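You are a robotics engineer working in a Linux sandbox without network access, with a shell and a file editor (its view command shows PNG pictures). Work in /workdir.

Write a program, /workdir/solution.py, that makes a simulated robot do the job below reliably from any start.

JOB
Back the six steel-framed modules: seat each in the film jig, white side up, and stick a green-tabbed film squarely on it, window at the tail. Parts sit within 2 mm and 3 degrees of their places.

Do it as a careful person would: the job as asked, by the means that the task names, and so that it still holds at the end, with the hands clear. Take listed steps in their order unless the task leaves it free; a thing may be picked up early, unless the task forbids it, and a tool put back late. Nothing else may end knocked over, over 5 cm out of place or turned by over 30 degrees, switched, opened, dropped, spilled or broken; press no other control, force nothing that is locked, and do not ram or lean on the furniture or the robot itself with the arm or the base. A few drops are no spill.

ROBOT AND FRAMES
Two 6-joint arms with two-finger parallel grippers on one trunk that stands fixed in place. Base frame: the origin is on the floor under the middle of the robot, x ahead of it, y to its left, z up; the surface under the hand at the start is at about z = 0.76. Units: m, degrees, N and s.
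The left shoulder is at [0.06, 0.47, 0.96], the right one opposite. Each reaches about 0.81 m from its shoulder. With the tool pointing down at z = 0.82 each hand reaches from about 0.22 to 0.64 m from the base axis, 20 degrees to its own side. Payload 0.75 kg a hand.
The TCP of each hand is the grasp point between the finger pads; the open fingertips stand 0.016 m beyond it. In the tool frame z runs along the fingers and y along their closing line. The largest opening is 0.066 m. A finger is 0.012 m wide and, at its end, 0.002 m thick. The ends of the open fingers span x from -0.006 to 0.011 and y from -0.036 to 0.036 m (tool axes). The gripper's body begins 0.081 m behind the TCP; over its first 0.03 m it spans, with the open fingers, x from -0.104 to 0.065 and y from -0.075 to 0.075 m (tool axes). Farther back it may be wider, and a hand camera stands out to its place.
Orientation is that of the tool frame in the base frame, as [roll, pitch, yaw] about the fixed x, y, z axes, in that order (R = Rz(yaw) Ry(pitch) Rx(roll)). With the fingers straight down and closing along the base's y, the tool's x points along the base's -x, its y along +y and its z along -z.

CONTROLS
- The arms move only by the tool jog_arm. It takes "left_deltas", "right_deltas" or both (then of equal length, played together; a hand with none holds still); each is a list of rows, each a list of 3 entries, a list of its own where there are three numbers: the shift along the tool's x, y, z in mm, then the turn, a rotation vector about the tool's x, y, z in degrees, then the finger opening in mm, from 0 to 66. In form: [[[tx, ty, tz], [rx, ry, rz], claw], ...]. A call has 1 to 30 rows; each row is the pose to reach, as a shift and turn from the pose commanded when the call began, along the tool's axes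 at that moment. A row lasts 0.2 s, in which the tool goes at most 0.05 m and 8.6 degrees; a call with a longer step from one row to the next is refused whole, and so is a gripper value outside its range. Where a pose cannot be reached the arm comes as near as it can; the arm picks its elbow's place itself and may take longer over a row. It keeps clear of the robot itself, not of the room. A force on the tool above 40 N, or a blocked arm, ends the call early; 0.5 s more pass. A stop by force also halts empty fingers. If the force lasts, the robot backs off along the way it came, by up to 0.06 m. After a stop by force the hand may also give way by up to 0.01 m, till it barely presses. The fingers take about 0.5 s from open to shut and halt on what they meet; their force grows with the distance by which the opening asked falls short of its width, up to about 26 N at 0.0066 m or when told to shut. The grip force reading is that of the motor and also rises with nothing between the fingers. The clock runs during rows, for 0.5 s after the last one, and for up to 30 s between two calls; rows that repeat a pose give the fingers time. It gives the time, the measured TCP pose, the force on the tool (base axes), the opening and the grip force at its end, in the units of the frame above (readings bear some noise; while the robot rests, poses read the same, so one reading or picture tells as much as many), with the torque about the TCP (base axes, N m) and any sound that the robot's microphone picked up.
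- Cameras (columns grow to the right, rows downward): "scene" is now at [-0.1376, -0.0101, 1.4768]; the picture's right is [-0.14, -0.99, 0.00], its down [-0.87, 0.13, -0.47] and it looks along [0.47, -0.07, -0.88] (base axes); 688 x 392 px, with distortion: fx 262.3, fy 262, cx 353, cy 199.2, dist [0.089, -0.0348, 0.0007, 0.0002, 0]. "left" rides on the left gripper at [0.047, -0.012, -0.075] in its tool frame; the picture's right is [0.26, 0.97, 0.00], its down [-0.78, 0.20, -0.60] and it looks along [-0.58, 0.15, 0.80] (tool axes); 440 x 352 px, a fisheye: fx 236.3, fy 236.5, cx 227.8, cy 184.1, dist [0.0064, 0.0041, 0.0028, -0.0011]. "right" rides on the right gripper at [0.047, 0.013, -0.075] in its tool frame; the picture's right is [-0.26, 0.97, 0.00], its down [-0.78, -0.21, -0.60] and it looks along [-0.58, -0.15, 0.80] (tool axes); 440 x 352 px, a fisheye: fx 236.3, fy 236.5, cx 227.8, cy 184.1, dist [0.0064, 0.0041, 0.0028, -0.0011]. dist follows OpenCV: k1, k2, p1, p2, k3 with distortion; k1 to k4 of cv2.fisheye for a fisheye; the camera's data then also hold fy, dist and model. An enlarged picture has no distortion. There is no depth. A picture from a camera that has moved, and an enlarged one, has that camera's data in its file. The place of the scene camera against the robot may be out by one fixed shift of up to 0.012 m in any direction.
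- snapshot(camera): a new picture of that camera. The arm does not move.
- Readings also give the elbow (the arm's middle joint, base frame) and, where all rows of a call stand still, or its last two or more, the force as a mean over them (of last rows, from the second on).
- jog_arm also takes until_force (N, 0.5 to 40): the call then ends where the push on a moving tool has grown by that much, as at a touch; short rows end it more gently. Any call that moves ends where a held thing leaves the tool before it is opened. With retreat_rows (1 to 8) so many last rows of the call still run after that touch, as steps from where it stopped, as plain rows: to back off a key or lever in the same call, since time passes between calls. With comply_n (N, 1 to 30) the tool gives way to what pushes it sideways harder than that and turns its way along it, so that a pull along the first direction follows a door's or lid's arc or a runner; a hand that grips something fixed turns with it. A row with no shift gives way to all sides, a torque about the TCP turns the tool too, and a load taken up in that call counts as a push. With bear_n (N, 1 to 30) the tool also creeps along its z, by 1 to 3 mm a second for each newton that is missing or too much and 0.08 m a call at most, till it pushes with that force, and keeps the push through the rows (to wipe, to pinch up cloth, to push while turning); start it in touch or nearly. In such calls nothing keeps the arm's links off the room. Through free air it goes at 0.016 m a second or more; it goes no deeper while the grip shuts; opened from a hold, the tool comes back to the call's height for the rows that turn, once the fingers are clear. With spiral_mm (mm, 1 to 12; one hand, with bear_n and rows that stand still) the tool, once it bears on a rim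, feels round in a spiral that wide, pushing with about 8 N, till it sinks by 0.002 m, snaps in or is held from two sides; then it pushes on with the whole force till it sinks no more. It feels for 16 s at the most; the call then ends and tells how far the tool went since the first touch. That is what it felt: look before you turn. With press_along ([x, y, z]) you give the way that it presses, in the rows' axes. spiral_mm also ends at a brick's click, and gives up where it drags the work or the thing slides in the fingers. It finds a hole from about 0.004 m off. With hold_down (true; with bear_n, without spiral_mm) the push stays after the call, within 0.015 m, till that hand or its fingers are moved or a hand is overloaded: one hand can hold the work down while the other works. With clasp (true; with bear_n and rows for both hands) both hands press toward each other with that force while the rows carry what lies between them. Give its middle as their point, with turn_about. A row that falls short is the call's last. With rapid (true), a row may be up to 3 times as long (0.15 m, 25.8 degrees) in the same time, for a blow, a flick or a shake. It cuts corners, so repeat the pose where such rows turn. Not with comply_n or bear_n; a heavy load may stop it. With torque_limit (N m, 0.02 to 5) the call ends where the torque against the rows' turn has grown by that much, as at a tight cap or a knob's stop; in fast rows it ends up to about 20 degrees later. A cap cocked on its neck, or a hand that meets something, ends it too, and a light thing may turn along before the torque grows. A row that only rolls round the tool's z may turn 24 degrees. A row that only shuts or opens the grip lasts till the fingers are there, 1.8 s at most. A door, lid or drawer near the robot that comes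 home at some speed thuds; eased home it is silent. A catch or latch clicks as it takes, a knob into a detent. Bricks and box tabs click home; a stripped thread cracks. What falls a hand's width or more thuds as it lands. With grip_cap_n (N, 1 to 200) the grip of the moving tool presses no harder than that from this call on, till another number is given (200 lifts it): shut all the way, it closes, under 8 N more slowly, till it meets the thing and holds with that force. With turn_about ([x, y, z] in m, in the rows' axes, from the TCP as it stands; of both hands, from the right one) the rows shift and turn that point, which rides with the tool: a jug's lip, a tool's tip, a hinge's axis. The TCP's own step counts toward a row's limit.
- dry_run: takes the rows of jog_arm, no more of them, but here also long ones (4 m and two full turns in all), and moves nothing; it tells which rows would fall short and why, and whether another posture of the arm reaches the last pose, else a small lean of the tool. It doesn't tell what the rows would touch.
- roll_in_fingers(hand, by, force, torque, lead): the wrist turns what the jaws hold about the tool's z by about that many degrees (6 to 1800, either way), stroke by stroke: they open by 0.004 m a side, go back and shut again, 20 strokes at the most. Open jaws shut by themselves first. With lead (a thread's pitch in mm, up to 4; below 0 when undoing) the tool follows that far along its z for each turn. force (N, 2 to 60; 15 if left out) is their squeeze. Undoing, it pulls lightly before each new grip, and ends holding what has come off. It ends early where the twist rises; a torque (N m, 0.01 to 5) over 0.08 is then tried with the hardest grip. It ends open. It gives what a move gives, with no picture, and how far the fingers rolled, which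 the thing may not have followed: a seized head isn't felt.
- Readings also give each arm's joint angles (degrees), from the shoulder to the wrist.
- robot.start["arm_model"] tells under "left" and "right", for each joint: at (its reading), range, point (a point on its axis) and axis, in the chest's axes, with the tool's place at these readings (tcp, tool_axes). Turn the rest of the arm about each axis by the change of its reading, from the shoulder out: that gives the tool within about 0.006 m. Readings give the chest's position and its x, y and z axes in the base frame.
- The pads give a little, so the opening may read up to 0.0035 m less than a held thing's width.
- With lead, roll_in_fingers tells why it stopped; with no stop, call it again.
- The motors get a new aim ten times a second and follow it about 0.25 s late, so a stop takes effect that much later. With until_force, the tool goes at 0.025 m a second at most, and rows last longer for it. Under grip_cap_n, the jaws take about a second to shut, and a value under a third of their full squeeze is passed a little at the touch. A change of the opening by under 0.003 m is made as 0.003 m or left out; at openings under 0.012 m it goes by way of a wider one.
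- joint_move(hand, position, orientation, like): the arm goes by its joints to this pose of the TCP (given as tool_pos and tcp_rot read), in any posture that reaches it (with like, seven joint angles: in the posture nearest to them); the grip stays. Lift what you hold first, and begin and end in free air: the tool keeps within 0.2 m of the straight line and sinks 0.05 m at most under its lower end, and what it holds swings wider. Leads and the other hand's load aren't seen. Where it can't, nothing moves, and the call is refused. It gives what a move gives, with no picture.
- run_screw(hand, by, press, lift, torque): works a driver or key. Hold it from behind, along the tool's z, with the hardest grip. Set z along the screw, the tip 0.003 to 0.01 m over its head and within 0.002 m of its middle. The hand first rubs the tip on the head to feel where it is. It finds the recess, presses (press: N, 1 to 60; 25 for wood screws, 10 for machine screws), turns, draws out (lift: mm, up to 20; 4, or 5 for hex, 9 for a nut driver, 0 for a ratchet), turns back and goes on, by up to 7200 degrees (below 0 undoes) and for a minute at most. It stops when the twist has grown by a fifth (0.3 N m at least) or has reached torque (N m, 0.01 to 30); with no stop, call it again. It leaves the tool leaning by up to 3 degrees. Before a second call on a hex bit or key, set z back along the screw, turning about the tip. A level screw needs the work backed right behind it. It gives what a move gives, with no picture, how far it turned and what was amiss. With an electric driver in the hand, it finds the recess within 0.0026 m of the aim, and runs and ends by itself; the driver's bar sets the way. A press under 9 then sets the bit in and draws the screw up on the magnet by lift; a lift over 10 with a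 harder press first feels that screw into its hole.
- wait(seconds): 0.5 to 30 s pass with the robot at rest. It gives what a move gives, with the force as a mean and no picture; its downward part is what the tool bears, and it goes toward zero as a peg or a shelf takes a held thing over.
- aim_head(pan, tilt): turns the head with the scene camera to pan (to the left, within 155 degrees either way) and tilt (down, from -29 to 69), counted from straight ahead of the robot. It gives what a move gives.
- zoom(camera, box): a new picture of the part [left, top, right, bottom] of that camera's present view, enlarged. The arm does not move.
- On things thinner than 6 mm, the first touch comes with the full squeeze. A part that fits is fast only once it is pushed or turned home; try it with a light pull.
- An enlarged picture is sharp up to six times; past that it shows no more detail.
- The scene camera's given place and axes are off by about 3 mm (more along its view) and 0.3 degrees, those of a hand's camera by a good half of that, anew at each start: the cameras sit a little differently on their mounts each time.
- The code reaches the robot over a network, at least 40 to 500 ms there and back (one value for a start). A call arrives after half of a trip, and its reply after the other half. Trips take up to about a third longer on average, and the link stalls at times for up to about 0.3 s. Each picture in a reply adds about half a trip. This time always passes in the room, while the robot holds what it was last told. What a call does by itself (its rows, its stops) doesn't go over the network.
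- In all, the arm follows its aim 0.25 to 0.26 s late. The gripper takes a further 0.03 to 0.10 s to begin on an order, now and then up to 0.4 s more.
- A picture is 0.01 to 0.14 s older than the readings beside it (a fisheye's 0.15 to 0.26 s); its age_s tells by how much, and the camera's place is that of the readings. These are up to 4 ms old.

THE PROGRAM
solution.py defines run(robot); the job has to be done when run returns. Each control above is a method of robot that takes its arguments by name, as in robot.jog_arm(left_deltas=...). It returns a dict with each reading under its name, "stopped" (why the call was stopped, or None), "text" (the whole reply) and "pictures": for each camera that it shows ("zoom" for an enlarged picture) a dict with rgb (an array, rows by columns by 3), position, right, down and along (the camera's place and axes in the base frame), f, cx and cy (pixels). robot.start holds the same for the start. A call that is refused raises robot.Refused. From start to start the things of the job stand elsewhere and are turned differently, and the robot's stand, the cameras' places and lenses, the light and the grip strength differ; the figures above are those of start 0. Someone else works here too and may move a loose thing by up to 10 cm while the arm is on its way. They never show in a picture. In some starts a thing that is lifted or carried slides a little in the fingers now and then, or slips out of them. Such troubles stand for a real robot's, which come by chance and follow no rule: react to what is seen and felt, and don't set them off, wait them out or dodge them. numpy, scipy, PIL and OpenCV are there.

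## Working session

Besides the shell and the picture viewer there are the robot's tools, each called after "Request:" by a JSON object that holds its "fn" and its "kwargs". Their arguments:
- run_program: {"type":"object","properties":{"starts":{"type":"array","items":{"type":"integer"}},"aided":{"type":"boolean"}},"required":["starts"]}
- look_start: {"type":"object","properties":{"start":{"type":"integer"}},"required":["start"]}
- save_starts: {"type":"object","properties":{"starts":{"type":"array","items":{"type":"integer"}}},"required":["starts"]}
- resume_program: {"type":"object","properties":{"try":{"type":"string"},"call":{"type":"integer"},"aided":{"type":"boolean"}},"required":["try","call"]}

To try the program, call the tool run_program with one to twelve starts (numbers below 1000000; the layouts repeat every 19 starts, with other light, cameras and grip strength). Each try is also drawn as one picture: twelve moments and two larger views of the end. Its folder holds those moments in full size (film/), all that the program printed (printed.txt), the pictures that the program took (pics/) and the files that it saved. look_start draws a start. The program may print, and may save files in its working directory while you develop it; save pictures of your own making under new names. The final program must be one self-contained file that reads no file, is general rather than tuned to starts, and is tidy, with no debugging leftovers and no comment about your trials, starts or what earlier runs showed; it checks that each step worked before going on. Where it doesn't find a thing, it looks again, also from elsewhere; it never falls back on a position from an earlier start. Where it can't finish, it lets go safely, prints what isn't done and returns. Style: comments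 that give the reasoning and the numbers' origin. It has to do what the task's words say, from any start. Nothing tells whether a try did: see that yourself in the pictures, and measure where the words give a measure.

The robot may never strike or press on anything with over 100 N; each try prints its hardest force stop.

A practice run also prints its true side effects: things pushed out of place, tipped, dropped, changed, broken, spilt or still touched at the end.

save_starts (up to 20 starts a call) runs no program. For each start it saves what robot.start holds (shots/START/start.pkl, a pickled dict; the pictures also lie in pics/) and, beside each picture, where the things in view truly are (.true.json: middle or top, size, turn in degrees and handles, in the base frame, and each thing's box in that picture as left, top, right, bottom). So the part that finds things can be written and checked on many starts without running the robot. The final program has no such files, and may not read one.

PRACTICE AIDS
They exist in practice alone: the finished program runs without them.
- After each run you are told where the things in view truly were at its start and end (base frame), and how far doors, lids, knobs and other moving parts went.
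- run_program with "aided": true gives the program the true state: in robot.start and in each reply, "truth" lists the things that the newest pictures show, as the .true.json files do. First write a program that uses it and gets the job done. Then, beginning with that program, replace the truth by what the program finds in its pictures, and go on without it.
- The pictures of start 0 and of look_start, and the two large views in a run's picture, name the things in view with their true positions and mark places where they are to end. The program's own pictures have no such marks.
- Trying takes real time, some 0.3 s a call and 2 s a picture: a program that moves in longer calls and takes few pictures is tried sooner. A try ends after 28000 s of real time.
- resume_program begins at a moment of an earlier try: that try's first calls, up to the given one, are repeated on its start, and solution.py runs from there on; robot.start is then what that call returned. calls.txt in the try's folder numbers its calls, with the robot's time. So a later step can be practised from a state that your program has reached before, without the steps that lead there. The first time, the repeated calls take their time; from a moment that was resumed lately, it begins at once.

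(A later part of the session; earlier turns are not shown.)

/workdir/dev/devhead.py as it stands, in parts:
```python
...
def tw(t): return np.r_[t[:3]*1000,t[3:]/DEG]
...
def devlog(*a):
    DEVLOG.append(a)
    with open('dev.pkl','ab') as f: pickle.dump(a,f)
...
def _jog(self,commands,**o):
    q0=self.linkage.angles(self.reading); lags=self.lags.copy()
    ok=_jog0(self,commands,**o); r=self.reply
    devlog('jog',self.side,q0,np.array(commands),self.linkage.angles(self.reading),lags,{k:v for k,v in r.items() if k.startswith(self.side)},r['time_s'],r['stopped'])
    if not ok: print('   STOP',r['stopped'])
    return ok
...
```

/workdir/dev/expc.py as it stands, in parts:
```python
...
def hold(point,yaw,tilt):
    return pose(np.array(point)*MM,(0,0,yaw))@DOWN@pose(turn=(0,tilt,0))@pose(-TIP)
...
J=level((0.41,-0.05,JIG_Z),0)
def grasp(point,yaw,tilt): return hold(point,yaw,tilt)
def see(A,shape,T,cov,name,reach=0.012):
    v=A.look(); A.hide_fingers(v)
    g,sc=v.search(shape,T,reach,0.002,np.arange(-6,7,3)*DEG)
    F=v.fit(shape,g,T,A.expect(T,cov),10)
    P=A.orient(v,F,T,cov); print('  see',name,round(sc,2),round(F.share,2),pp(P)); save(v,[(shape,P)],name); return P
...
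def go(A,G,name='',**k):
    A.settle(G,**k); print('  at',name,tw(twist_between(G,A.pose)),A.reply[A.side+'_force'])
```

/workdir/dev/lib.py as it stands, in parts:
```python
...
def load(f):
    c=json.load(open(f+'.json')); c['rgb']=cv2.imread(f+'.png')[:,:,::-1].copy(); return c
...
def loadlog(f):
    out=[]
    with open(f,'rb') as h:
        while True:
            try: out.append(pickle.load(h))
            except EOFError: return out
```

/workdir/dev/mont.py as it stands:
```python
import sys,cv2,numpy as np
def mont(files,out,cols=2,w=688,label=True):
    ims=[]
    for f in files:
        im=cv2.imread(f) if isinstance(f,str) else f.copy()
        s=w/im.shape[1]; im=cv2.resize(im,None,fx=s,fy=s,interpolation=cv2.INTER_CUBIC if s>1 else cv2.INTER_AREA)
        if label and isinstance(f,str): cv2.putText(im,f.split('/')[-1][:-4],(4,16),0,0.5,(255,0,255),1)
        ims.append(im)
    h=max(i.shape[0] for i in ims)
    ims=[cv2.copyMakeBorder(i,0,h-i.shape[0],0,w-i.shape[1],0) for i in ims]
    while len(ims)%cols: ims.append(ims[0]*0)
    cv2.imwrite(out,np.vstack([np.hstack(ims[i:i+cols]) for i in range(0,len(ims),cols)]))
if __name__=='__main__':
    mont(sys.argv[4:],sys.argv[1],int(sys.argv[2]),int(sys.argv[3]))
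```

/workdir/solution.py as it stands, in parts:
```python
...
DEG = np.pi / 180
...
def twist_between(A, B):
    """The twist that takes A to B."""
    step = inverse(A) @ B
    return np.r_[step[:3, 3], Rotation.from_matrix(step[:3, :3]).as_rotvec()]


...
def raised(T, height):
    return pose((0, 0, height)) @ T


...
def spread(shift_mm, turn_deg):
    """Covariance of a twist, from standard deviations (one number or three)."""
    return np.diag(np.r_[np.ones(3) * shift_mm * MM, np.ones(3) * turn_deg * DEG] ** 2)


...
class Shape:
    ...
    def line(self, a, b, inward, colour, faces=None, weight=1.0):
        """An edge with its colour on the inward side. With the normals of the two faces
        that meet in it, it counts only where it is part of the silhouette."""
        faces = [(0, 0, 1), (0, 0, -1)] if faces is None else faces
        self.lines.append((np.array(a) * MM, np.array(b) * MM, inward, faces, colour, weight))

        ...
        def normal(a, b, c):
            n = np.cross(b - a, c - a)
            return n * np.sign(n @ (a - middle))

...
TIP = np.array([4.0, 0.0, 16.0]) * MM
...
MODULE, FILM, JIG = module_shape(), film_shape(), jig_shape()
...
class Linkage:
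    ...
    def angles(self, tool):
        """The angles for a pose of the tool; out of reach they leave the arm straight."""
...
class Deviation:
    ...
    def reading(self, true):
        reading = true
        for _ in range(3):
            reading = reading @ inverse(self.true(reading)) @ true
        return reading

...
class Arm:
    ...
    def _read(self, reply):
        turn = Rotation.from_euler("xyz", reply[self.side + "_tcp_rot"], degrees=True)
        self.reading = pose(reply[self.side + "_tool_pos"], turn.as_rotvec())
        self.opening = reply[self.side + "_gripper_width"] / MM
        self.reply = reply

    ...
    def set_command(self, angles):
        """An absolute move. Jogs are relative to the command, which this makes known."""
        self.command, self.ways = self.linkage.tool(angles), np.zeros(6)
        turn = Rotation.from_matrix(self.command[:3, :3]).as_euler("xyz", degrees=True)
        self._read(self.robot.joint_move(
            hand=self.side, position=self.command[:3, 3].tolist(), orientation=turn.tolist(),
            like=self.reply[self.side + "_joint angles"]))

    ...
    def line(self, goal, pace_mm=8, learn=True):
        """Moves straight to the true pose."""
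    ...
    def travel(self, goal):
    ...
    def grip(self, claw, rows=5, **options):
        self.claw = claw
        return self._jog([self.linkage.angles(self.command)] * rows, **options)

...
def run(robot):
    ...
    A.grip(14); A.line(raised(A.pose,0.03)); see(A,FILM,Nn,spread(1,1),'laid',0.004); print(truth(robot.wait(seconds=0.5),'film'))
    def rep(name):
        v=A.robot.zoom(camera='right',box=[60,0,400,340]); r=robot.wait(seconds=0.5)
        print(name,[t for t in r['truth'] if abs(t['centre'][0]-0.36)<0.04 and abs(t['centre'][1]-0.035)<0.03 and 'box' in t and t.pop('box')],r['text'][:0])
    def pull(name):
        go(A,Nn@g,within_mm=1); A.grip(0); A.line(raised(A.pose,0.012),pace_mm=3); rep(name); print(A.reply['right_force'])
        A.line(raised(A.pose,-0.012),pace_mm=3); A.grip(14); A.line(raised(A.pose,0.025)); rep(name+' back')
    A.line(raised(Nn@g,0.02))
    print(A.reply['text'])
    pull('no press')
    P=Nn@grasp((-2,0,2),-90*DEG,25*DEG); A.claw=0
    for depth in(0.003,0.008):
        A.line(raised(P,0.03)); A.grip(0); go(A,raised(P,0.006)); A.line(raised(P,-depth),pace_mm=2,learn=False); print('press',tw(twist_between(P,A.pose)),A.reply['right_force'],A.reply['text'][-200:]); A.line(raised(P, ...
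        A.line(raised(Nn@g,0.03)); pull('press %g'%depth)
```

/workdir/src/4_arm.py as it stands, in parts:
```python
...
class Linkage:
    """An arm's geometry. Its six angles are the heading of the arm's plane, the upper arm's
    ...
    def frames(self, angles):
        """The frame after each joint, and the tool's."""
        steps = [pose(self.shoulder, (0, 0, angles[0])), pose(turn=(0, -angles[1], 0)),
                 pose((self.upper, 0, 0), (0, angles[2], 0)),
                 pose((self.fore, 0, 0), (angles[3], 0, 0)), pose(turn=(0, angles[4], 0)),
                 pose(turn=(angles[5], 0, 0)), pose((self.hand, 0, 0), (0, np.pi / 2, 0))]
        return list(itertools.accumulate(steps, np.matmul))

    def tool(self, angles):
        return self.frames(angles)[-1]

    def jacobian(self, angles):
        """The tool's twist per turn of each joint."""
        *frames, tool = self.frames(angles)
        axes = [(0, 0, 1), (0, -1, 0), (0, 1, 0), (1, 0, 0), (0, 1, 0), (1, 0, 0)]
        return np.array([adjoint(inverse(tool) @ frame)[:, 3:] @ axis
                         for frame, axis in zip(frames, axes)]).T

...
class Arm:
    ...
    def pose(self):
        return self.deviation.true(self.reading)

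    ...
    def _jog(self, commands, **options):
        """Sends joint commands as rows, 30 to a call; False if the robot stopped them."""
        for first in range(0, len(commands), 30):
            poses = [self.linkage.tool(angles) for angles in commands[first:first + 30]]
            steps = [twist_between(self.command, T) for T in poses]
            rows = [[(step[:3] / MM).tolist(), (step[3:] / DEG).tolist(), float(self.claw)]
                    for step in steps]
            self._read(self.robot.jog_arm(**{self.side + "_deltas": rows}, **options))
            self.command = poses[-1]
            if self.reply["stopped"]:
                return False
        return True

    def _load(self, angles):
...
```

View /workdir/v/a.png

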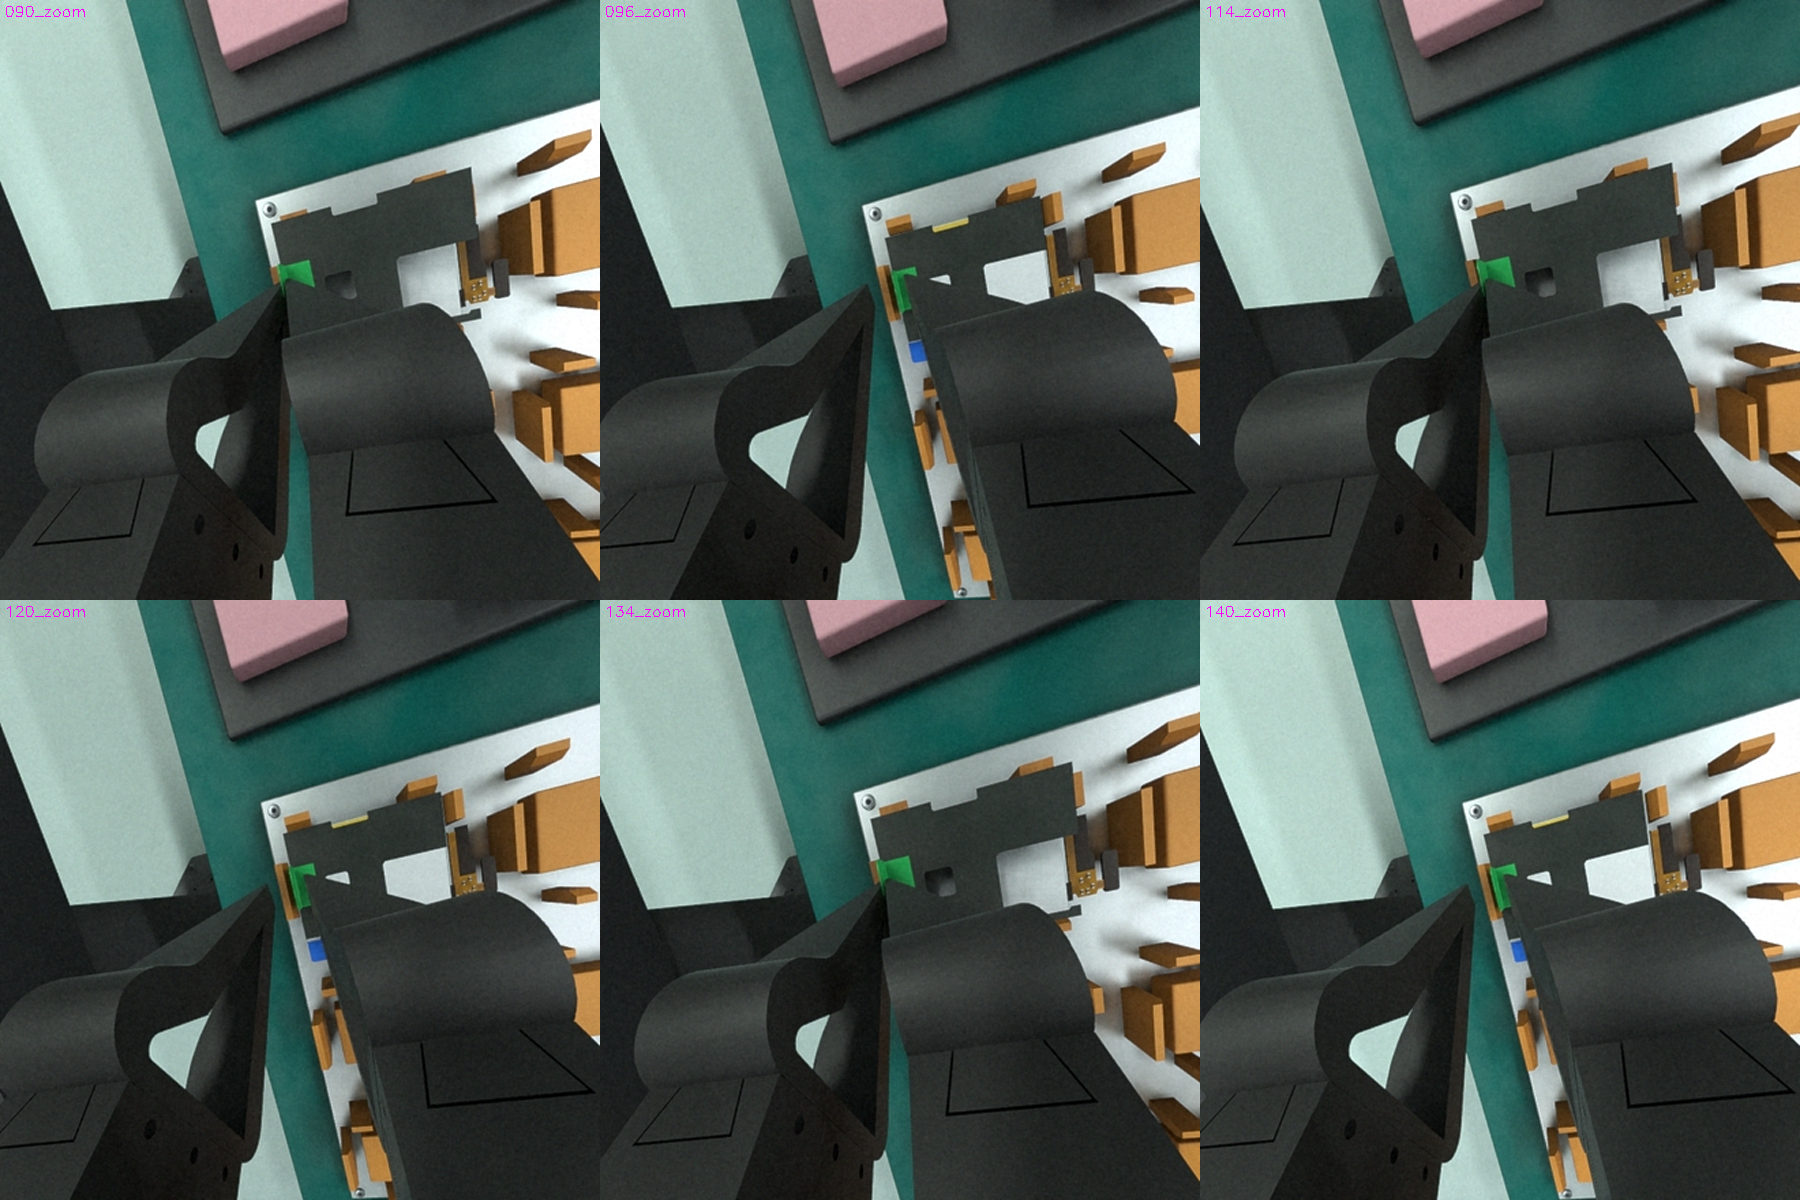

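```bash
cd /workdir; python3 - <<'E'
s=open('/workdir/dev/exp3.py').read()
s+='''    def rep(name):
        v=A.robot.zoom(camera='right',box=[60,0,400,340]); r=robot.wait(seconds=0.5)
        print(name,[{k:v for k,v in t.items() if k not in('box','size')} for t in r['truth'] if abs(t['centre'][0]-0.36)<0.06 and abs(t['centre'][1]-0.035)<0.05])
    A.line(raised(Nn@g,0.03)); A.grip(0)
    def resync():
        A.set_command(A.linkage.angles(raised(A.reading,0.02)))
    for xy in PRESS:
        P=Nn@grasp((*xy,1),-90*DEG,10*DEG)
        A.travel(raised(P,0.03)); go(A,raised(P,0.003))
        r=robot.jog_arm(right_deltas=[[[0,0,0],[0,0,0],0]]*15,bear_n=15); A._read(r)
        print('press',tw(twist_between(P,A.pose)),r['right_force'],r['stopped'],[l for l in r['text'].split('\\n') if not l.startswith(('left','right_','chest','head','right joints'))])
        A._read(robot.jog_arm(right_deltas=[[[0,0,-15],[0,0,0],0],[[0,0,-35],[0,0,0],0]])); resync()
    rep('pressed')
    gm=grasp((8,0,-4),0,-35*DEG); A.claw=66
    A.travel(raised(Nn@gm,0.05)); see(A,JIG,J,spread(.1,.05),'jig',0.006); go(A,raised(Nn@gm,0.015)); go(A,Nn@gm,within_mm=1); A.grip(45); A.line(raised(A.pose,0.07)); rep('lifted')
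    A.travel(hold((280,0,900),0,0)); rep('35'); A.travel(hold((230,-50,900),0,30*DEG)); rep('65'); A.travel(hold((200,-50,900),0,50*DEG)); robot.wait(seconds=2); rep('85')
'''
open('/workdir/dev/exp5.py','w').write(s)
E
(cat src/[1-4]_*.py dev/devhead.py dev/expc.py dev/exp5.py; echo "PRESS=[(-2,0),(24,16),(-15,18),(-10,-18)]") > solution.py
```

```text
(no output)
```

Request:
{"fn": "run_program", "kwargs": {"starts": [0], "aided": true}}

```text
start 0: the program ran to its end; ended at 213 s after 123 calls; force stops 0; side effects: none; picture: runs/012_start0/film.png
truly, at the start (base frame, m): steel-framed module middle [0.344, 0.325, 0.779], turned -1.0 degrees; green-tabbed film middle [0.361, -0.214, 0.783], turned -136.0 degrees; steel-framed module middle [0.347, 0.241, 0.779], turned 0.0 degrees; green-tabbed film middle [0.374, -0.322, 0.784], turned 0.0 degrees; steel-framed module middle [0.351, 0.158, 0.779], turned 5.0 degrees; green-tabbed film middle [0.318, -0.408, 0.784], turned -146.0 degrees; steel-framed module middle [0.45, 0.342, 0.779], turned -177.0 degrees; green-tabbed film middle [0.462, -0.259, 0.784], turned 0.0 degrees; steel-framed module middle [0.453, 0.258, 0.779], turned 179.0 degrees; green-tabbed film middle [0.519, -0.352, 0.784], turned 118.0 degrees; steel-framed module middle [0.457, 0.174, 0.779], turned -178.0 degrees; green-tabbed film middle [0.463, -0.463, 0.777], turned -65.0 degrees; module holder middle [0.4, 0.25, 0.768], turned -88.0 degrees; gel pick-up stick middle [0.582, 0.105, 0.822], turned 90.0 degrees; tweezer leaf middle [0.582, -0.028, 0.767], turned to 5.0 degrees (shut 5.0, open 0.0); plastic tweezers middle [0.582, -0.022, 0.762], turned 90.0 degrees
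truly, at the end (base frame, m): steel-framed module middle [0.344, 0.325, 0.779], turned -1.0 degrees; green-tabbed film middle [0.361, -0.214, 0.783], turned -136.0 degrees; steel-framed module middle [0.347, 0.241, 0.779], turned 0.0 degrees; green-tabbed film middle [0.296, 0.002, 0.787], turned -32.0 degrees; steel-framed module middle [0.305, -0.01, 0.782], turned -32.0 degrees; green-tabbed film middle [0.318, -0.408, 0.784], turned -146.0 degrees; steel-framed module middle [0.45, 0.342, 0.779], turned -177.0 degrees; green-tabbed film middle [0.462, -0.259, 0.784], turned 0.0 degrees; steel-framed module middle [0.453, 0.258, 0.779], turned 179.0 degrees; green-tabbed film middle [0.519, -0.352, 0.784], turned 118.0 degrees; steel-framed module middle [0.457, 0.174, 0.779], turned -178.0 degrees; green-tabbed film middle [0.463, -0.463, 0.777], turned -65.0 degrees; spent liner middle [0.45, 0.541, 0.761], its own corners [[0.526, 0.424, 0.762], [0.542, 0.645, 0.763], [0.374, 0.657, 0.76], [0.358, 0.436, 0.765]], 100% lying open; spent liner middle [0.459, 0.529, 0.761], its own corners [[0.458, 0.389, 0.763], [0.594, 0.565, 0.762], [0.461, 0.667, 0.77], [0.325, 0.492, 0.76]], 100% lying open; spent liner middle [0.475, 0.515, 0.76], its own corners [[0.514, 0.381, 0.76], [0.593, 0.588, 0.761], [0.436, 0.649, 0.761], [0.357, 0.441, 0.76]], 100% lying open; module holder middle [0.4, 0.25, 0.768], turned -88.0 degrees
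truly, parts that move: tweezer leaf turns from 5 (shut) to 0 (open) degrees: 5 at the start, 5 to 5 on the way, 5 at the end
 -0.13]
  at grasp [-0.2  -0.09  0.04  0.04 -0.05 -0.15] [0.4, -0.5, 3.7]
0.0 25.3 [1.9, -0.1, 4.6]
  both closed 0.81 646 0.0 0 slip [ 0.21  0.77  0.38  0.05 -0.33 -0.17] part [ 374.13 -321.3   774.67    0.19   -0.21   -0.42] w 0.0 25.3
  both lifted 0.81 645 0.0 0 slip [ 0.06  0.01  0.25 -0.06 -0.4  -0.02] part [ 374.9  -320.62  809.88   -0.04   -0.65   -0.33] w 0.0 25.7
  at  [-0.22 -1.17  0.36  0.24  0.05  0.25] [-5.7, -9.3, 2.0]
  both hover 0.76 599 0.84 154 slip [-0.56  0.05 -6.27 -4.04  1.43  1.19] part [353.54  38.33 789.18  -3.83   1.75   1.19] w 0.0 25.6
  at  [ 0.57 -0.08 -0.43  0.07 -0.13 -0.21] [0.0, -0.3, -5.8]
  part [357.09  38.44 785.33  -0.02   0.14  -0.05]
  both down 0.8 632 0.86 218 slip [ 0.1  -0.02  0.18 -0.16 -0.35 -0.08] part [356.6   37.77 785.36  -0.14  -0.3   -0.07] w 0.0 25.7
  see laid 0.67 0.84 [356.54  38.12 785.25  -0.14  -0.12   0.  ]
[([361.0, -214.0, 783.0], -136.0, 5), ([357.0, 38.0, 795.0], 0.0, 0), ([318.0, -408.0, 784.0], -146.0, 0), ([462.0, -259.0, 784.0], 0.0, 0), ([519.0, -352.0, 784.0], 118.0, 1), ([463.0, -463.0, 777.0], -65.0, 10)]
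  at  [-0.27 -1.49  0.5   0.29 -0.09 -0.21] [-8.2, -11.9, 1.8]
press [ 7.64  2.81  1.98 -0.65  1.32 -0.17] [-5.6, -10.1, 16.8] None ['time_s: 128.1']
  at  [ 0.45 -0.55 -0.35  0.23  0.13  0.31] [13.6, 19.1, -3.4]
press [ 8.14  4.26  1.7  -0.78  1.72  0.15] [-5.4, -11.4, 17.7] None ['time_s: 142.1']
  at  [ 0.15  0.57  0.2  -0.06  0.12 -0.04] [1.5, 2.4, 4.0]
press [11.68 -0.81 12.02 -0.96  2.06 -0.16] [-1.8, -2.9, 11.0] None ['time_s: 156.2']
  at  [ 1.42  1.48 -1.87 -0.2   0.22 -0.08] [2.2, 1.6, 11.8]
press [ 5.69  1.76 -2.8  -0.42  1.03 -0.01] [0.0, -0.5, 15.3] None ['time_s: 170.2']
pressed [{'name': 'green-tabbed film', 'centre': [0.347, -0.009, 0.802], 'yaw': -19.0, 'tilt': 0, 'foot_top_z': [0.792, 0.811]}]
  see jig 0.44 0.6 [410. -50. 782.   0.  -0.  -0.]
  at  [ 0.39 -0.62 -0.1   0.05  0.17 -0.31] [2.9, 7.8, -4.0]
  at  [-0.1  -0.28  0.61  0.06 -0.06 -0.28] [-0.2, -0.3, -6.8]
lifted [{'name': 'steel-framed module', 'centre': [0.305, -0.01, 0.782], 'yaw': -32.0, 'tilt': 25, 'foot_top_z': [0.759, 0.804]}]
35 [{'name': 'steel-framed module', 'centre': [0.305, -0.01, 0.782], 'yaw': -32.0, 'tilt': 25, 'foot_top_z': [0.759, 0.804]}]
65 [{'name': 'steel-framed module', 'centre': [0.305, -0.01, 0.782], 'yaw': -32.0, 'tilt': 25, 'foot_top_z': [0.759, 0.804]}]
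85 [{'name': 'steel-framed module', 'centre': [0.305, -0.01, 0.782], 'yaw': -32.0, 'tilt': 25, 'foot_top_z': [0.759, 0.804]}]
```

```bash
cd /workdir; python3 dev/mont.py v/a.png 3 600 $(ls runs/012_start0/pics/*zoom.png | tail -6)
```

```text
(no output)
```

View /workdir/v/a.png

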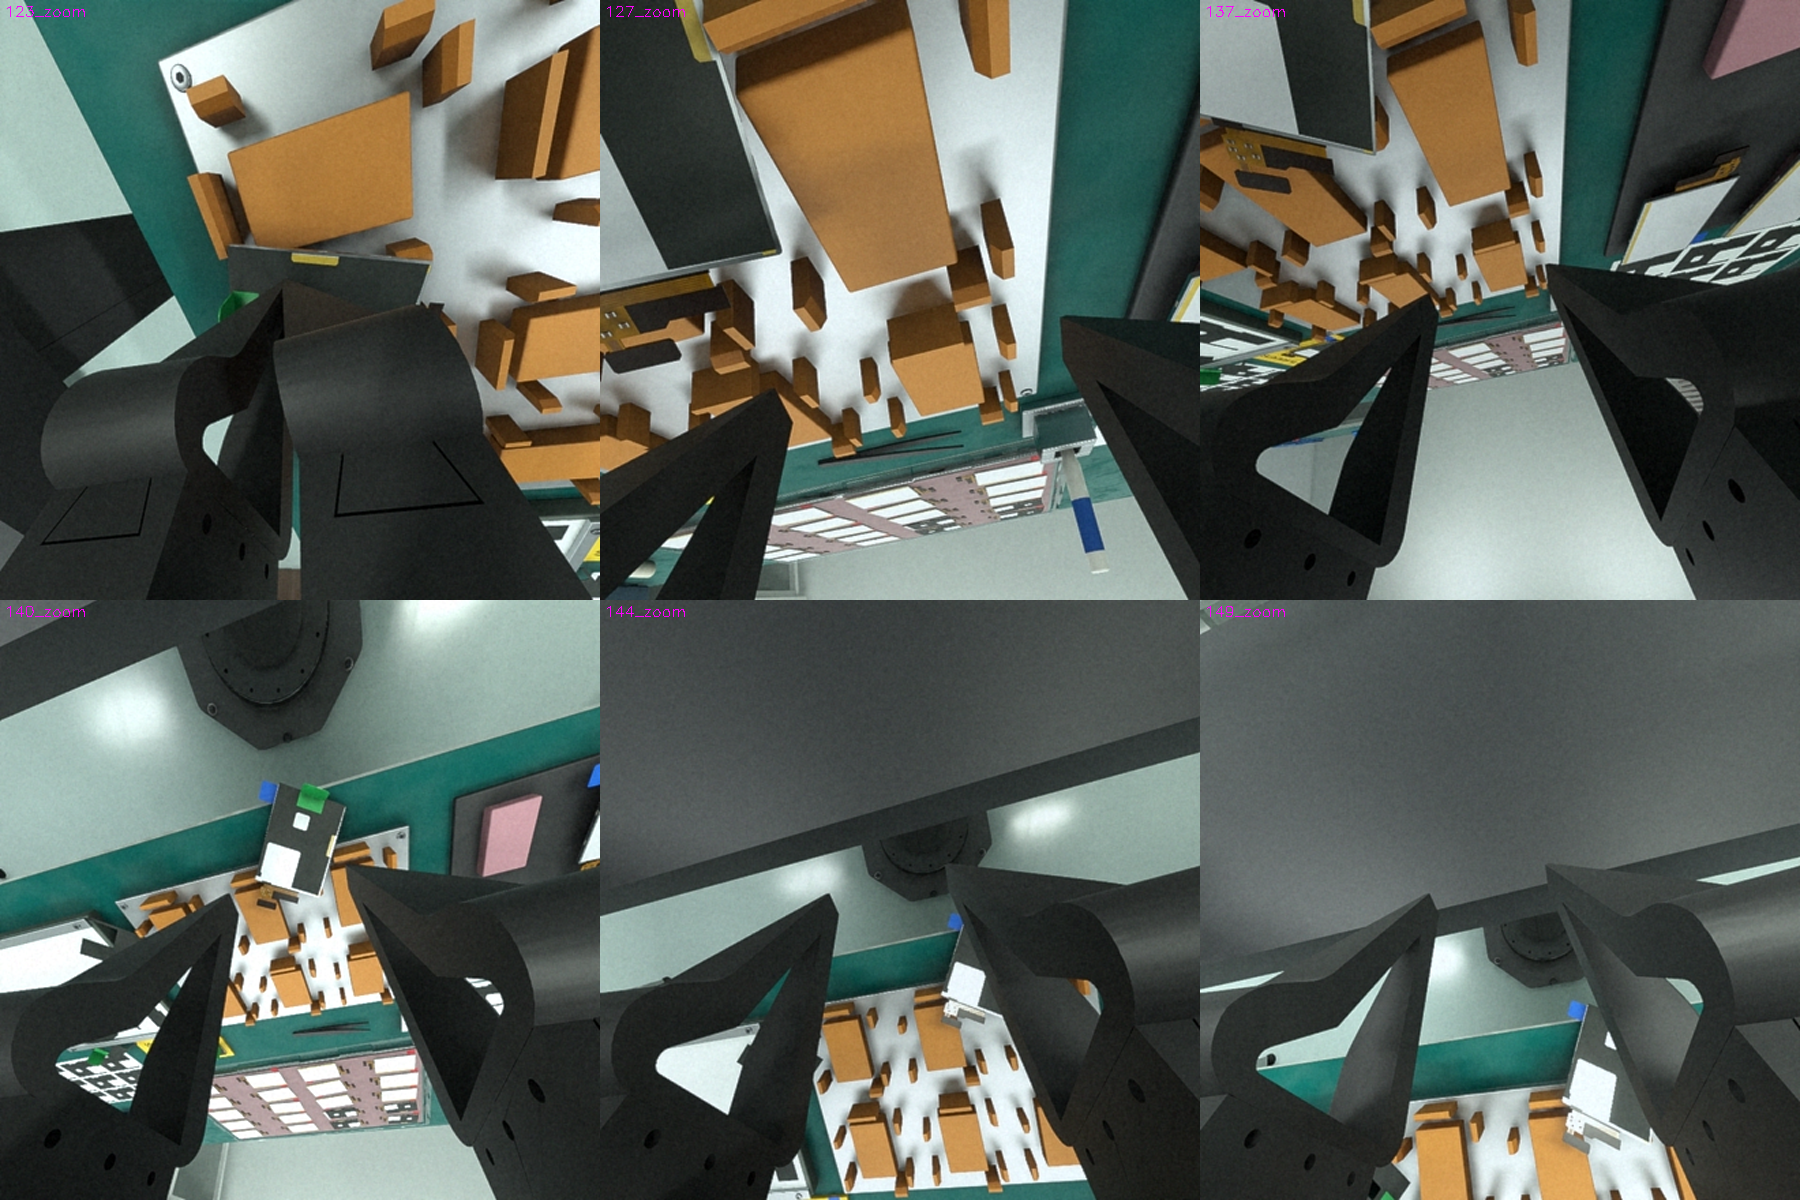

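```bash
cd /workdir; cat > /tmp/k.py <<'E'
import sys; sys.path.insert(0,'dev')
from lib import *
s=pickle.load(open('/workdir/shots/0/start.pkl','rb')); A=[];b=[];At=[];bt=[]
for run in ('008','009','010','011'):
  for e in loadlog(f'runs/{run}_start0/dev.pkl'):
    if e[0]!='jog': continue
    _,side,q0,C,q1,lags,r,t,st=e; K=Linkage(s,side); T=K.tool(q1); J=K.jacobian(q1); R=T[:3,:3]
    Jb=np.vstack([R@J[:3],R@J[3:]]); M=-np.linalg.inv(Jb).T; lag=C[-1]-q1
    fr=K.frames(q1); lev=[np.linalg.norm((T-fr[i])[:2,3]) for i in(1,2)]
    X=np.hstack([M*lag,M[:,1:3]*lev,M[:,1:3]]); F=r.get(side+'_mean force',r[side+'_force'])
    A.append(X[:3]); b.append(F); At.append(X[3:]); bt.append(r[side+'_wrist_torque'])
A=np.vstack(A);b=np.concatenate(b); x=np.linalg.lstsq(A,b,rcond=None)[0]; print(x,np.std(A@x-b),np.std(b))
At=np.vstack(At);bt=np.concatenate(bt); print(np.std(At@x-bt),np.std(bt),np.corrcoef(At@x,bt)[0,1])
E
python3 /tmp/k.py
```

```text
[100.6  110.46 121.06  59.9  -85.41 -57.85  -4.74   4.59   0.76  -0.42] 1.9284939907784984 3.9755574833663934
0.6639910049417859 0.11405219948473432 0.04430511652333551
```

```bash
cd /workdir; python3 - <<'E'
s=open('/workdir/dev/exp3.py').read()
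s+='''    def rep(name):
        v=A.robot.zoom(camera='right',box=[100,0,400,300]); r=robot.wait(seconds=0.5)
        print(name,[(t['name'][:5],t['centre'],t['tilt']) for t in r['truth'] if abs(t['centre'][0]-0.36)<0.06 and abs(t['centre'][1]-0.035)<0.05])
    KK=np.array([150,170,150,60,60,60.])
    def offset(F):
        q=A.linkage.angles(A.reading); w=np.r_[A.reading[:3,:3].T@F,0,0,0]; w[3:]=np.cross(TIP,w[:3])
        return A.linkage.jacobian(q).T@w/KK
    def pull(name):
        A.grip(14); A.line(raised(Nn@g,0.025)); go(A,Nn@g,within_mm=1); A.grip(0); A.line(raised(A.pose,0.012),pace_mm=3); rep(name)
        A.line(raised(A.pose,-0.012),pace_mm=3); A.grip(14); A.line(raised(A.pose,0.025))
    P=Nn@grasp((-2,0,1.5),-90*DEG,25*DEG)
    for f in(8,14,20,28):
        A.line(raised(P,0.03)); A.grip(0); go(A,raised(P,0.008),within_mm=1); A.line(raised(P,0.003),pace_mm=2); f0=A.reply['right_force']; A.line(raised(P,-0.001),pace_mm=2,learn=False)
        c=A.linkage.angles(A.command); d=offset(np.array([0,0,-f])); p0=A.pose
        A._jog([c+d*t for t in [.25,.5,.75]+[1]*10]); print('press',f,d/DEG,tw(twist_between(P,p0))[:3],tw(twist_between(P,A.pose)),f0,A.reply['right_mean force'],[l for l in A.reply['text'].split('\\n') if 'sound' in l or 'hear' in l])
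        A._jog([c+d*.5,c]); A.line(raised(P,0.03)); pull('after %d'%f)
    rng=np.random.default_rng(0)
    for P in [J@grasp((-53,-88,3),-90*DEG,0),J@grasp((53,0,4),-90*DEG,42*DEG),J@grasp((53,0,4),0,-40*DEG)]:
        A.line(raised(A.pose,0.02)); A.claw=0; A.travel(raised(P,0.04)); go(A,raised(P,0.005)); A.line(raised(P,-0.004),pace_mm=2,learn=False); c=A.linkage.angles(A.command); devlog('mark')
        for k in range(14):
            d=offset(np.array([0,0,-16.]))+rng.normal(size=6)*np.array([.4,.5,.4,.6,.6,.3])*DEG
            A._jog([c+d]*4)
        print(tw(twist_between(P,A.pose)),A.reply['right_mean force']); devlog('end'); A._jog([c]*2); A.line(raised(P,0.03))
'''
open('/workdir/dev/exp6.py','w').write(s)
E
cat src/[1-4]_*.py dev/devhead.py dev/expc.py dev/exp6.py > solution.py
```

```text
(no output)
```

Request:
{"fn": "run_program", "kwargs": {"starts": [0], "aided": true}}

```text
start 0: the program crashed; ended at 188 s after 106 calls; force stops 1, the hardest at 47 N; side effects: none; picture: runs/013_start0/film.png
truly, at the start (base frame, m): steel-framed module middle [0.344, 0.325, 0.779], turned -1.0 degrees; green-tabbed film middle [0.361, -0.214, 0.783], turned -136.0 degrees; steel-framed module middle [0.347, 0.241, 0.779], turned 0.0 degrees; green-tabbed film middle [0.374, -0.322, 0.784], turned 0.0 degrees; steel-framed module middle [0.351, 0.158, 0.779], turned 5.0 degrees; green-tabbed film middle [0.318, -0.408, 0.784], turned -146.0 degrees; steel-framed module middle [0.45, 0.342, 0.779], turned -177.0 degrees; green-tabbed film middle [0.462, -0.259, 0.784], turned 0.0 degrees; steel-framed module middle [0.453, 0.258, 0.779], turned 179.0 degrees; green-tabbed film middle [0.519, -0.352, 0.784], turned 118.0 degrees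; steel-framed module middle [0.457, 0.174, 0.779], turned -178.0 degrees; green-tabbed film middle [0.463, -0.463, 0.777], turned -65.0 degrees; module holder middle [0.4, 0.25, 0.768], turned -88.0 degrees; gel pick-up stick middle [0.582, 0.105, 0.822], turned 90.0 degrees; tweezer leaf middle [0.582, -0.028, 0.767], turned to 5.0 degrees (shut 5.0, open 0.0); plastic tweezers middle [0.582, -0.022, 0.762], turned 90.0 degrees
truly, at the end (base frame, m): steel-framed module middle [0.344, 0.325, 0.779], turned -1.0 degrees; green-tabbed film middle [0.361, -0.214, 0.783], turned -136.0 degrees; steel-framed module middle [0.347, 0.241, 0.779], turned 0.0 degrees; green-tabbed film middle [0.358, 0.039, 0.795], turned 0.0 degrees; steel-framed module middle [0.368, 0.032, 0.784], turned 0.0 degrees; green-tabbed film middle [0.318, -0.408, 0.784], turned -146.0 degrees; steel-framed module middle [0.45, 0.342, 0.779], turned -177.0 degrees; green-tabbed film middle [0.462, -0.259, 0.784], turned 0.0 degrees; steel-framed module middle [0.453, 0.258, 0.779], turned 179.0 degrees; green-tabbed film middle [0.519, -0.352, 0.784], turned 118.0 degrees; steel-framed module middle [0.457, 0.174, 0.779], turned -178.0 degrees; green-tabbed film middle [0.463, -0.463, 0.777], turned -65.0 degrees; module holder middle [0.4, 0.25, 0.768], turned -88.0 degrees; gel pick-up stick middle [0.582, 0.105, 0.822], turned 90.0 degrees; picker stand middle [0.582, 0.105, 0.777], turned 90.0 degrees; tweezer leaf middle [0.582, -0.028, 0.767], turned to 5.0 degrees (shut 5.0, open 0.0)
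truly, parts that move: tweezer leaf turns from 5 (shut) to 0 (open) degrees: 5 at the start, 5 to 5 on the way, 5 at the end
  [ 0.54  0.04  0.41 -0.08  0.23  0.23] [-2.1, -3.0, 5.5]
after 8 [('green', [0.358, 0.037, 0.807], 0), ('steel', [0.368, 0.032, 0.784], 0)]
  at  [-0.    0.18 -0.3  -0.11 -0.16 -0.01] [1.3, 1.6, 3.5]
press 14 [ 0.   -2.74  1.76 -0.74  0.68  0.  ] [ 0.73 -1.   -0.84] [ 0.91 -0.17 -0.02  0.02  0.63  0.11] [0.2, -0.1, 3.1] [0.23, 1.83, 26.62] []
  at  [ 0.13 -0.22  0.27  0.15 -0.01 -0.48] [0.8, 2.1, 3.9]
after 14 [('green', [0.357, 0.039, 0.807], 0), ('steel', [0.368, 0.032, 0.784], 0)]
  at  [-0.32  0.76  0.12 -0.14  0.05  0.25] [2.4, 0.6, 3.3]
   STOP stopped in row 6 (right hand): the force on the tool passed its limit at 47 N (the readings are from after the stop); the commanded pose is now the measured one
press 20 [ 0.   -3.92  2.52 -1.04  0.99  0.  ] [ 1.47 -0.02 -0.9 ] [ 1.09  0.26 -0.84 -0.03  0.44  0.21] [0.3, 1.0, 2.8] [3.63, 4.24, 37.05] []
Traceback (most recent call last):
  File "solution.py", line 776, in run
    A._jog([c+d*.5,c]); A.line(raised(P,0.03)); pull('after %d'%f)
                                                ~~~~^^^^^^^^^^^^^^
  File "solution.py", line 769, in pull
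    A.grip(14); A.line(raised(Nn@g,0.025)); go(A,Nn@g,within_mm=1); A.grip(0); A.line(raised(A.pose,0.012),pace_mm=3); rep(name)
                ~~~~~~^^^^^^^^^^^^^^^^^^^^
  File "solution.py", line 616, in line
    return self.follow([self.linkage.angles(twisted(start, twist * (i + 1) / count))
           ~~~~~~~~~~~^^^^^^^^^^^^^^^^^^^^^^^^^^^^^^^^^^^^^^^^^^^^^^^^^^^^^^^^^^^^^^
  File "solution.py", line 603, in follow
    if not self._jog(commands + commands[-1:] * 2):
           ~~~~~~~~~^^^^^^^^^^^^^^^^^^^^^^^^^^^^^^
  File "solution.py", line 700, in _jog
    ok=_jog0(self,commands,**o); r=self.reply
  File "solution.py", line 578, in _jog
    self._read(self.robot.jog_arm(**{self.side + "_deltas": rows}, **options))
               ~~~~~~~~~~~~~~~~~~^^^^^^^^^^^^^^^^^^^^^^^^^^^^^^^^^^^^^^^^^^^^
Refused: row 1 steps farther than a row can; nothing moved
```

```bash
cd /workdir; grep -E "hover|press|after|^\[ ?-?[0-9]" runs/013_start0/printed.txt | cut -c1-260
```

```text
  both hover 0.62 915 0.77 1003 slip [-0.01 -0.01 -0.05  0.21  0.14  0.05] part [357.06  37.83 796.17   0.31  -0.03   0.12] w 54.0 22.8
  both hover 0.63 492 0.79 131 slip [-0.01  0.    0.04 -0.06 -0.02 -0.04] part [355.86  38.54 796.86   0.37  -0.3    0.18] w 0.0 25.8
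press 8 [-0.   -1.57  1.01 -0.41  0.4   0.  ] [ 0.96  0.7  -0.64] [ 0.53  0.96 -0.33 -0.08  0.43  0.12] [-4.7, -5.8, 2.7] [1.72, 1.75, 18.23] []
after 8 [('green', [0.358, 0.037, 0.807], 0), ('steel', [0.368, 0.032, 0.784], 0)]
press 14 [ 0.   -2.74  1.76 -0.74  0.68  0.  ] [ 0.73 -1.   -0.84] [ 0.91 -0.17 -0.02  0.02  0.63  0.11] [0.2, -0.1, 3.1] [0.23, 1.83, 26.62] []
after 14 [('green', [0.357, 0.039, 0.807], 0), ('steel', [0.368, 0.032, 0.784], 0)]
   STOP stopped in row 6 (right hand): the force on the tool passed its limit at 47 N (the readings are from after the stop); the commanded pose is now the measured one
press 20 [ 0.   -3.92  2.52 -1.04  0.99  0.  ] [ 1.47 -0.02 -0.9 ] [ 1.09  0.26 -0.84 -0.03  0.44  0.21] [0.3, 1.0, 2.8] [3.63, 4.24, 37.05] []
    A._jog([c+d*.5,c]); A.line(raised(P,0.03)); pull('after %d'%f)
```

```bash
cd /workdir; python3 - <<'E'
s=open('/workdir/src/4_arm.py').read()
s=s.replace('''            if self.reply["stopped"]:
                return False
''','''            if self.reply["stopped"]:
                self.command, self.ways = self.reading, np.zeros(6)
                return False
''')
open('/workdir/src/4_arm.py','w').write(s)
s=open('/workdir/dev/exp3.py').read()
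s+='''    def rep(name):
        v=A.robot.zoom(camera='right',box=[100,0,400,300]); r=robot.wait(seconds=0.5)
        print(name,[(t['name'][:5],t['centre'],t['tilt']) for t in r['truth'] if np.linalg.norm(np.array(t['centre'])-A.pose[:3,3])<0.11])
    KK=np.array([255,290,255,100,100,100.])
    def offset(F):
        q=A.linkage.angles(A.reading); w=np.r_[A.reading[:3,:3].T@F,0,0,0]; w[3:]=np.cross(TIP,w[:3])
        return A.linkage.jacobian(q).T@w/KK
    for x,y,f in PRESS:
        P=Nn@grasp((x,y,1.5),-90*DEG,25*DEG)
        A.line(raised(A.pose,0.01)); A.line(raised(P,0.03)); A.grip(0); go(A,raised(P,0.008),within_mm=1); A.line(raised(P,0.003),pace_mm=2); f0=A.reply['right_force']; A.line(raised(P,-0.001),pace_mm=2,learn=False)
        c=A.linkage.angles(A.command); d=offset(np.array([0,0,-f])); p0=A.pose
        A._jog([c+d*t for t in [.25,.5,.75]+[1]*10]); print('press',f,tw(twist_between(P,A.pose)),f0,A.reply['right_mean force'])
        A._jog([c+d*.5,c]); A.line(raised(P,0.03))
    gm=grasp((8,0,-4),0,-35*DEG); A.claw=66
    A.travel(raised(Nn@gm,0.05)); see(A,JIG,J,spread(.1,.05),'jig',0.006); go(A,raised(Nn@gm,0.015)); go(A,Nn@gm,within_mm=1); A.grip(45); A.line(raised(A.pose,0.07)); rep('lifted')
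    A.travel(hold((340,-50,880),0,0)); rep('35'); A.travel(hold((320,-150,880),0,30*DEG)); rep('65'); A.travel(hold((320,-200,880),0,45*DEG)); robot.wait(seconds=2); rep('80')
'''
open('/workdir/dev/exp5.py','w').write(s)
E
(cat src/[1-4]_*.py dev/devhead.py dev/expc.py dev/exp5.py; echo "PRESS=[]") > solution.py
```

```text
(no output)
```

Request:
{"fn": "run_program", "kwargs": {"starts": [0], "aided": true}}

```text
start 0: the program ran to its end; ended at 153 s after 89 calls; force stops 0; side effects: tabbed film is still touched; framed module is still touched; picture: runs/014_start0/film.png
truly, at the start (base frame, m): steel-framed module middle [0.344, 0.325, 0.779], turned -1.0 degrees; green-tabbed film middle [0.361, -0.214, 0.783], turned -136.0 degrees; steel-framed module middle [0.347, 0.241, 0.779], turned 0.0 degrees; green-tabbed film middle [0.374, -0.322, 0.784], turned 0.0 degrees; steel-framed module middle [0.351, 0.158, 0.779], turned 5.0 degrees; green-tabbed film middle [0.318, -0.408, 0.784], turned -146.0 degrees; steel-framed module middle [0.45, 0.342, 0.779], turned -177.0 degrees; green-tabbed film middle [0.462, -0.259, 0.784], turned 0.0 degrees; steel-framed module middle [0.453, 0.258, 0.779], turned 179.0 degrees; green-tabbed film middle [0.519, -0.352, 0.784], turned 118.0 degrees; steel-framed module middle [0.457, 0.174, 0.779], turned -178.0 degrees; green-tabbed film middle [0.463, -0.463, 0.777], turned -65.0 degrees; module holder middle [0.4, 0.25, 0.768], turned -88.0 degrees; gel pick-up stick middle [0.582, 0.105, 0.822], turned 90.0 degrees; tweezer leaf middle [0.582, -0.028, 0.767], turned to 5.0 degrees (shut 5.0, open 0.0); plastic tweezers middle [0.582, -0.022, 0.762], turned 90.0 degrees
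truly, at the end (base frame, m): steel-framed module middle [0.344, 0.325, 0.779], turned -1.0 degrees; green-tabbed film middle [0.361, -0.214, 0.783], turned -136.0 degrees; steel-framed module middle [0.347, 0.241, 0.779], turned 0.0 degrees; green-tabbed film middle [0.333, -0.202, 0.887], turned -1.0 degrees; steel-framed module middle [0.324, -0.208, 0.875], turned -4.0 degrees; green-tabbed film middle [0.318, -0.408, 0.784], turned -146.0 degrees; steel-framed module middle [0.45, 0.342, 0.779], turned -177.0 degrees; green-tabbed film middle [0.462, -0.259, 0.784], turned 0.0 degrees; steel-framed module middle [0.453, 0.258, 0.779], turned 179.0 degrees; green-tabbed film middle [0.519, -0.352, 0.784], turned 118.0 degrees; steel-framed module middle [0.457, 0.174, 0.779], turned -178.0 degrees; green-tabbed film middle [0.463, -0.463, 0.777], turned -65.0 degrees; spent liner middle [0.45, 0.541, 0.761], its own corners [[0.526, 0.424, 0.762], [0.542, 0.645, 0.763], [0.374, 0.657, 0.76], [0.358, 0.436, 0.765]], 100% lying open; spent liner middle [0.459, 0.529, 0.761], its own corners [[0.458, 0.389, 0.763], [0.594, 0.565, 0.762], [0.461, 0.667, 0.77], [0.325, 0.492, 0.76]], 100% lying open; tweezer leaf middle [0.582, -0.028, 0.767], turned to 5.0 degrees (shut 5.0, open 0.0); plastic tweezers middle [0.582, -0.022, 0.762], turned 90.0 degrees
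truly, parts that move: tweezer leaf turns from 5 (shut) to 0 (open) degrees: 5 at the start, 5 to 5 on the way, 5 at the end
3
  at  [-0.25 -0.51  0.7   0.14  0.07  0.09] [-7.1, 10.8, 2.0]
  part [357.13  37.97 785.47  -0.03  -0.15  -0.25]
  both down 0.68 1010 0.76 1034 slip [ 0.   -0.    0.08  0.12  0.56 -0.01] part [357.06  38.02 785.41   0.11   0.39  -0.19] w 54.0 23.0
  see seated 0.83 0.75 [356.97  38.06 785.17   0.73  -0.12  -0.27]
[([344.0, 325.0, 779.0], -1.0, 0), ([347.0, 241.0, 779.0], 0.0, 0), ([368.0, 32.0, 784.0], 0.0, 0), ([450.0, 342.0, 779.0], -177.0, 0), ([453.0, 258.0, 779.0], 179.0, 0), ([457.0, 174.0, 779.0], -178.0, 0), ([400.0, 250.0, 768.0], -88.0, 0)]
  see jig 0.43 0.91 [410.   -50.   782.01   0.01   0.01   0.  ]
[  9.1   63.56 123.52  49.69  36.33  60.11]
  see film 0.71 0.92 [ 374.3  -321.49  774.54   -0.02    0.01   -0.12]
  at  [-0.37 -0.71 -0.13  0.19 -0.16 -0.21] [6.6, 1.4, -4.7]
  see film 0.71 0.86 [ 374.33 -321.53  774.59   -0.      0.05   -0.1 ]
  at grasp [ 0.43  0.64  0.04  0.15  0.05 -0.31] [-6.8, -1.0, 2.7]
0.0 25.9 [-5.9, -1.0, 2.1]
  both closed 0.81 627 0.0 0 slip [ 0.81  0.55  0.59  0.07 -0.05  0.14] part [ 374.81 -320.96  775.06    0.28    0.08    0.16] w 0.0 25.9
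  both lifted 0.81 626 0.0 0 slip [ 0.02  0.03 -0.07 -0.11  0.09  0.02] part [ 374.53 -320.75  810.74    0.29   -0.16    0.24] w 0.0 26.3
  at  [ 1.04  0.18 -0.7  -0.12  0.12  0.01] [6.4, 11.2, -4.4]
  both hover 0.59 457 0.81 130 slip [-0.03 -0.01  0.14  0.06 -0.26 -0.04] part [355.64  38.76 797.27   0.28  -0.4   -0.03] w 0.0 25.7
  at  [ 0.61 -0.46  0.03  0.09  0.21 -0.11] [8.4, 11.4, -4.4]
  part [357.24  38.46 786.03   0.21  -0.32   0.11]
  both down 0.81 621 0.87 193 slip [ 0.04 -0.08 -0.07 -0.1   0.15 -0.04] part [356.68  37.53 785.54   0.17  -0.28   0.12] w 0.0 25.6
  see laid 0.7 0.81 [356.84  37.89 785.24  -0.13  -0.1    0.27]
[([361.0, -214.0, 783.0], -136.0, 5), ([358.0, 37.0, 795.0], 0.0, 0), ([318.0, -408.0, 784.0], -146.0, 0), ([462.0, -259.0, 784.0], 0.0, 0), ([519.0, -352.0, 784.0], 118.0, 1), ([463.0, -463.0, 777.0], -65.0, 10)]
  see jig 0.34 0.5 [410. -50. 782.   0.  -0.   0.]
  at  [ 0.13  0.35 -0.08 -0.1  -0.03  0.23] [5.4, 15.6, -5.1]
  at  [ 0.21 -0.2   0.03 -0.21 -0.16 -0.09] [1.2, 2.7, 3.6]
lifted [('green', [0.357, 0.037, 0.864], 0), ('steel', [0.368, 0.031, 0.853], 0)]
35 [('green', [0.343, -0.051, 0.895], 35), ('steel', [0.345, -0.057, 0.879], 35)]
65 [('green', [0.332, -0.151, 0.892], 64), ('steel', [0.327, -0.157, 0.878], 64)]
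80 [('green', [0.361, -0.214, 0.783], 5), ('green', [0.333, -0.202, 0.887], 80), ('steel', [0.324, -0.208, 0.875], 80)]
```

```bash
cd /workdir; python3 dev/mont.py v/a.png 4 450 $(ls runs/014_start0/pics/*zoom.png | tail -4)
```

```text
(no output)
```

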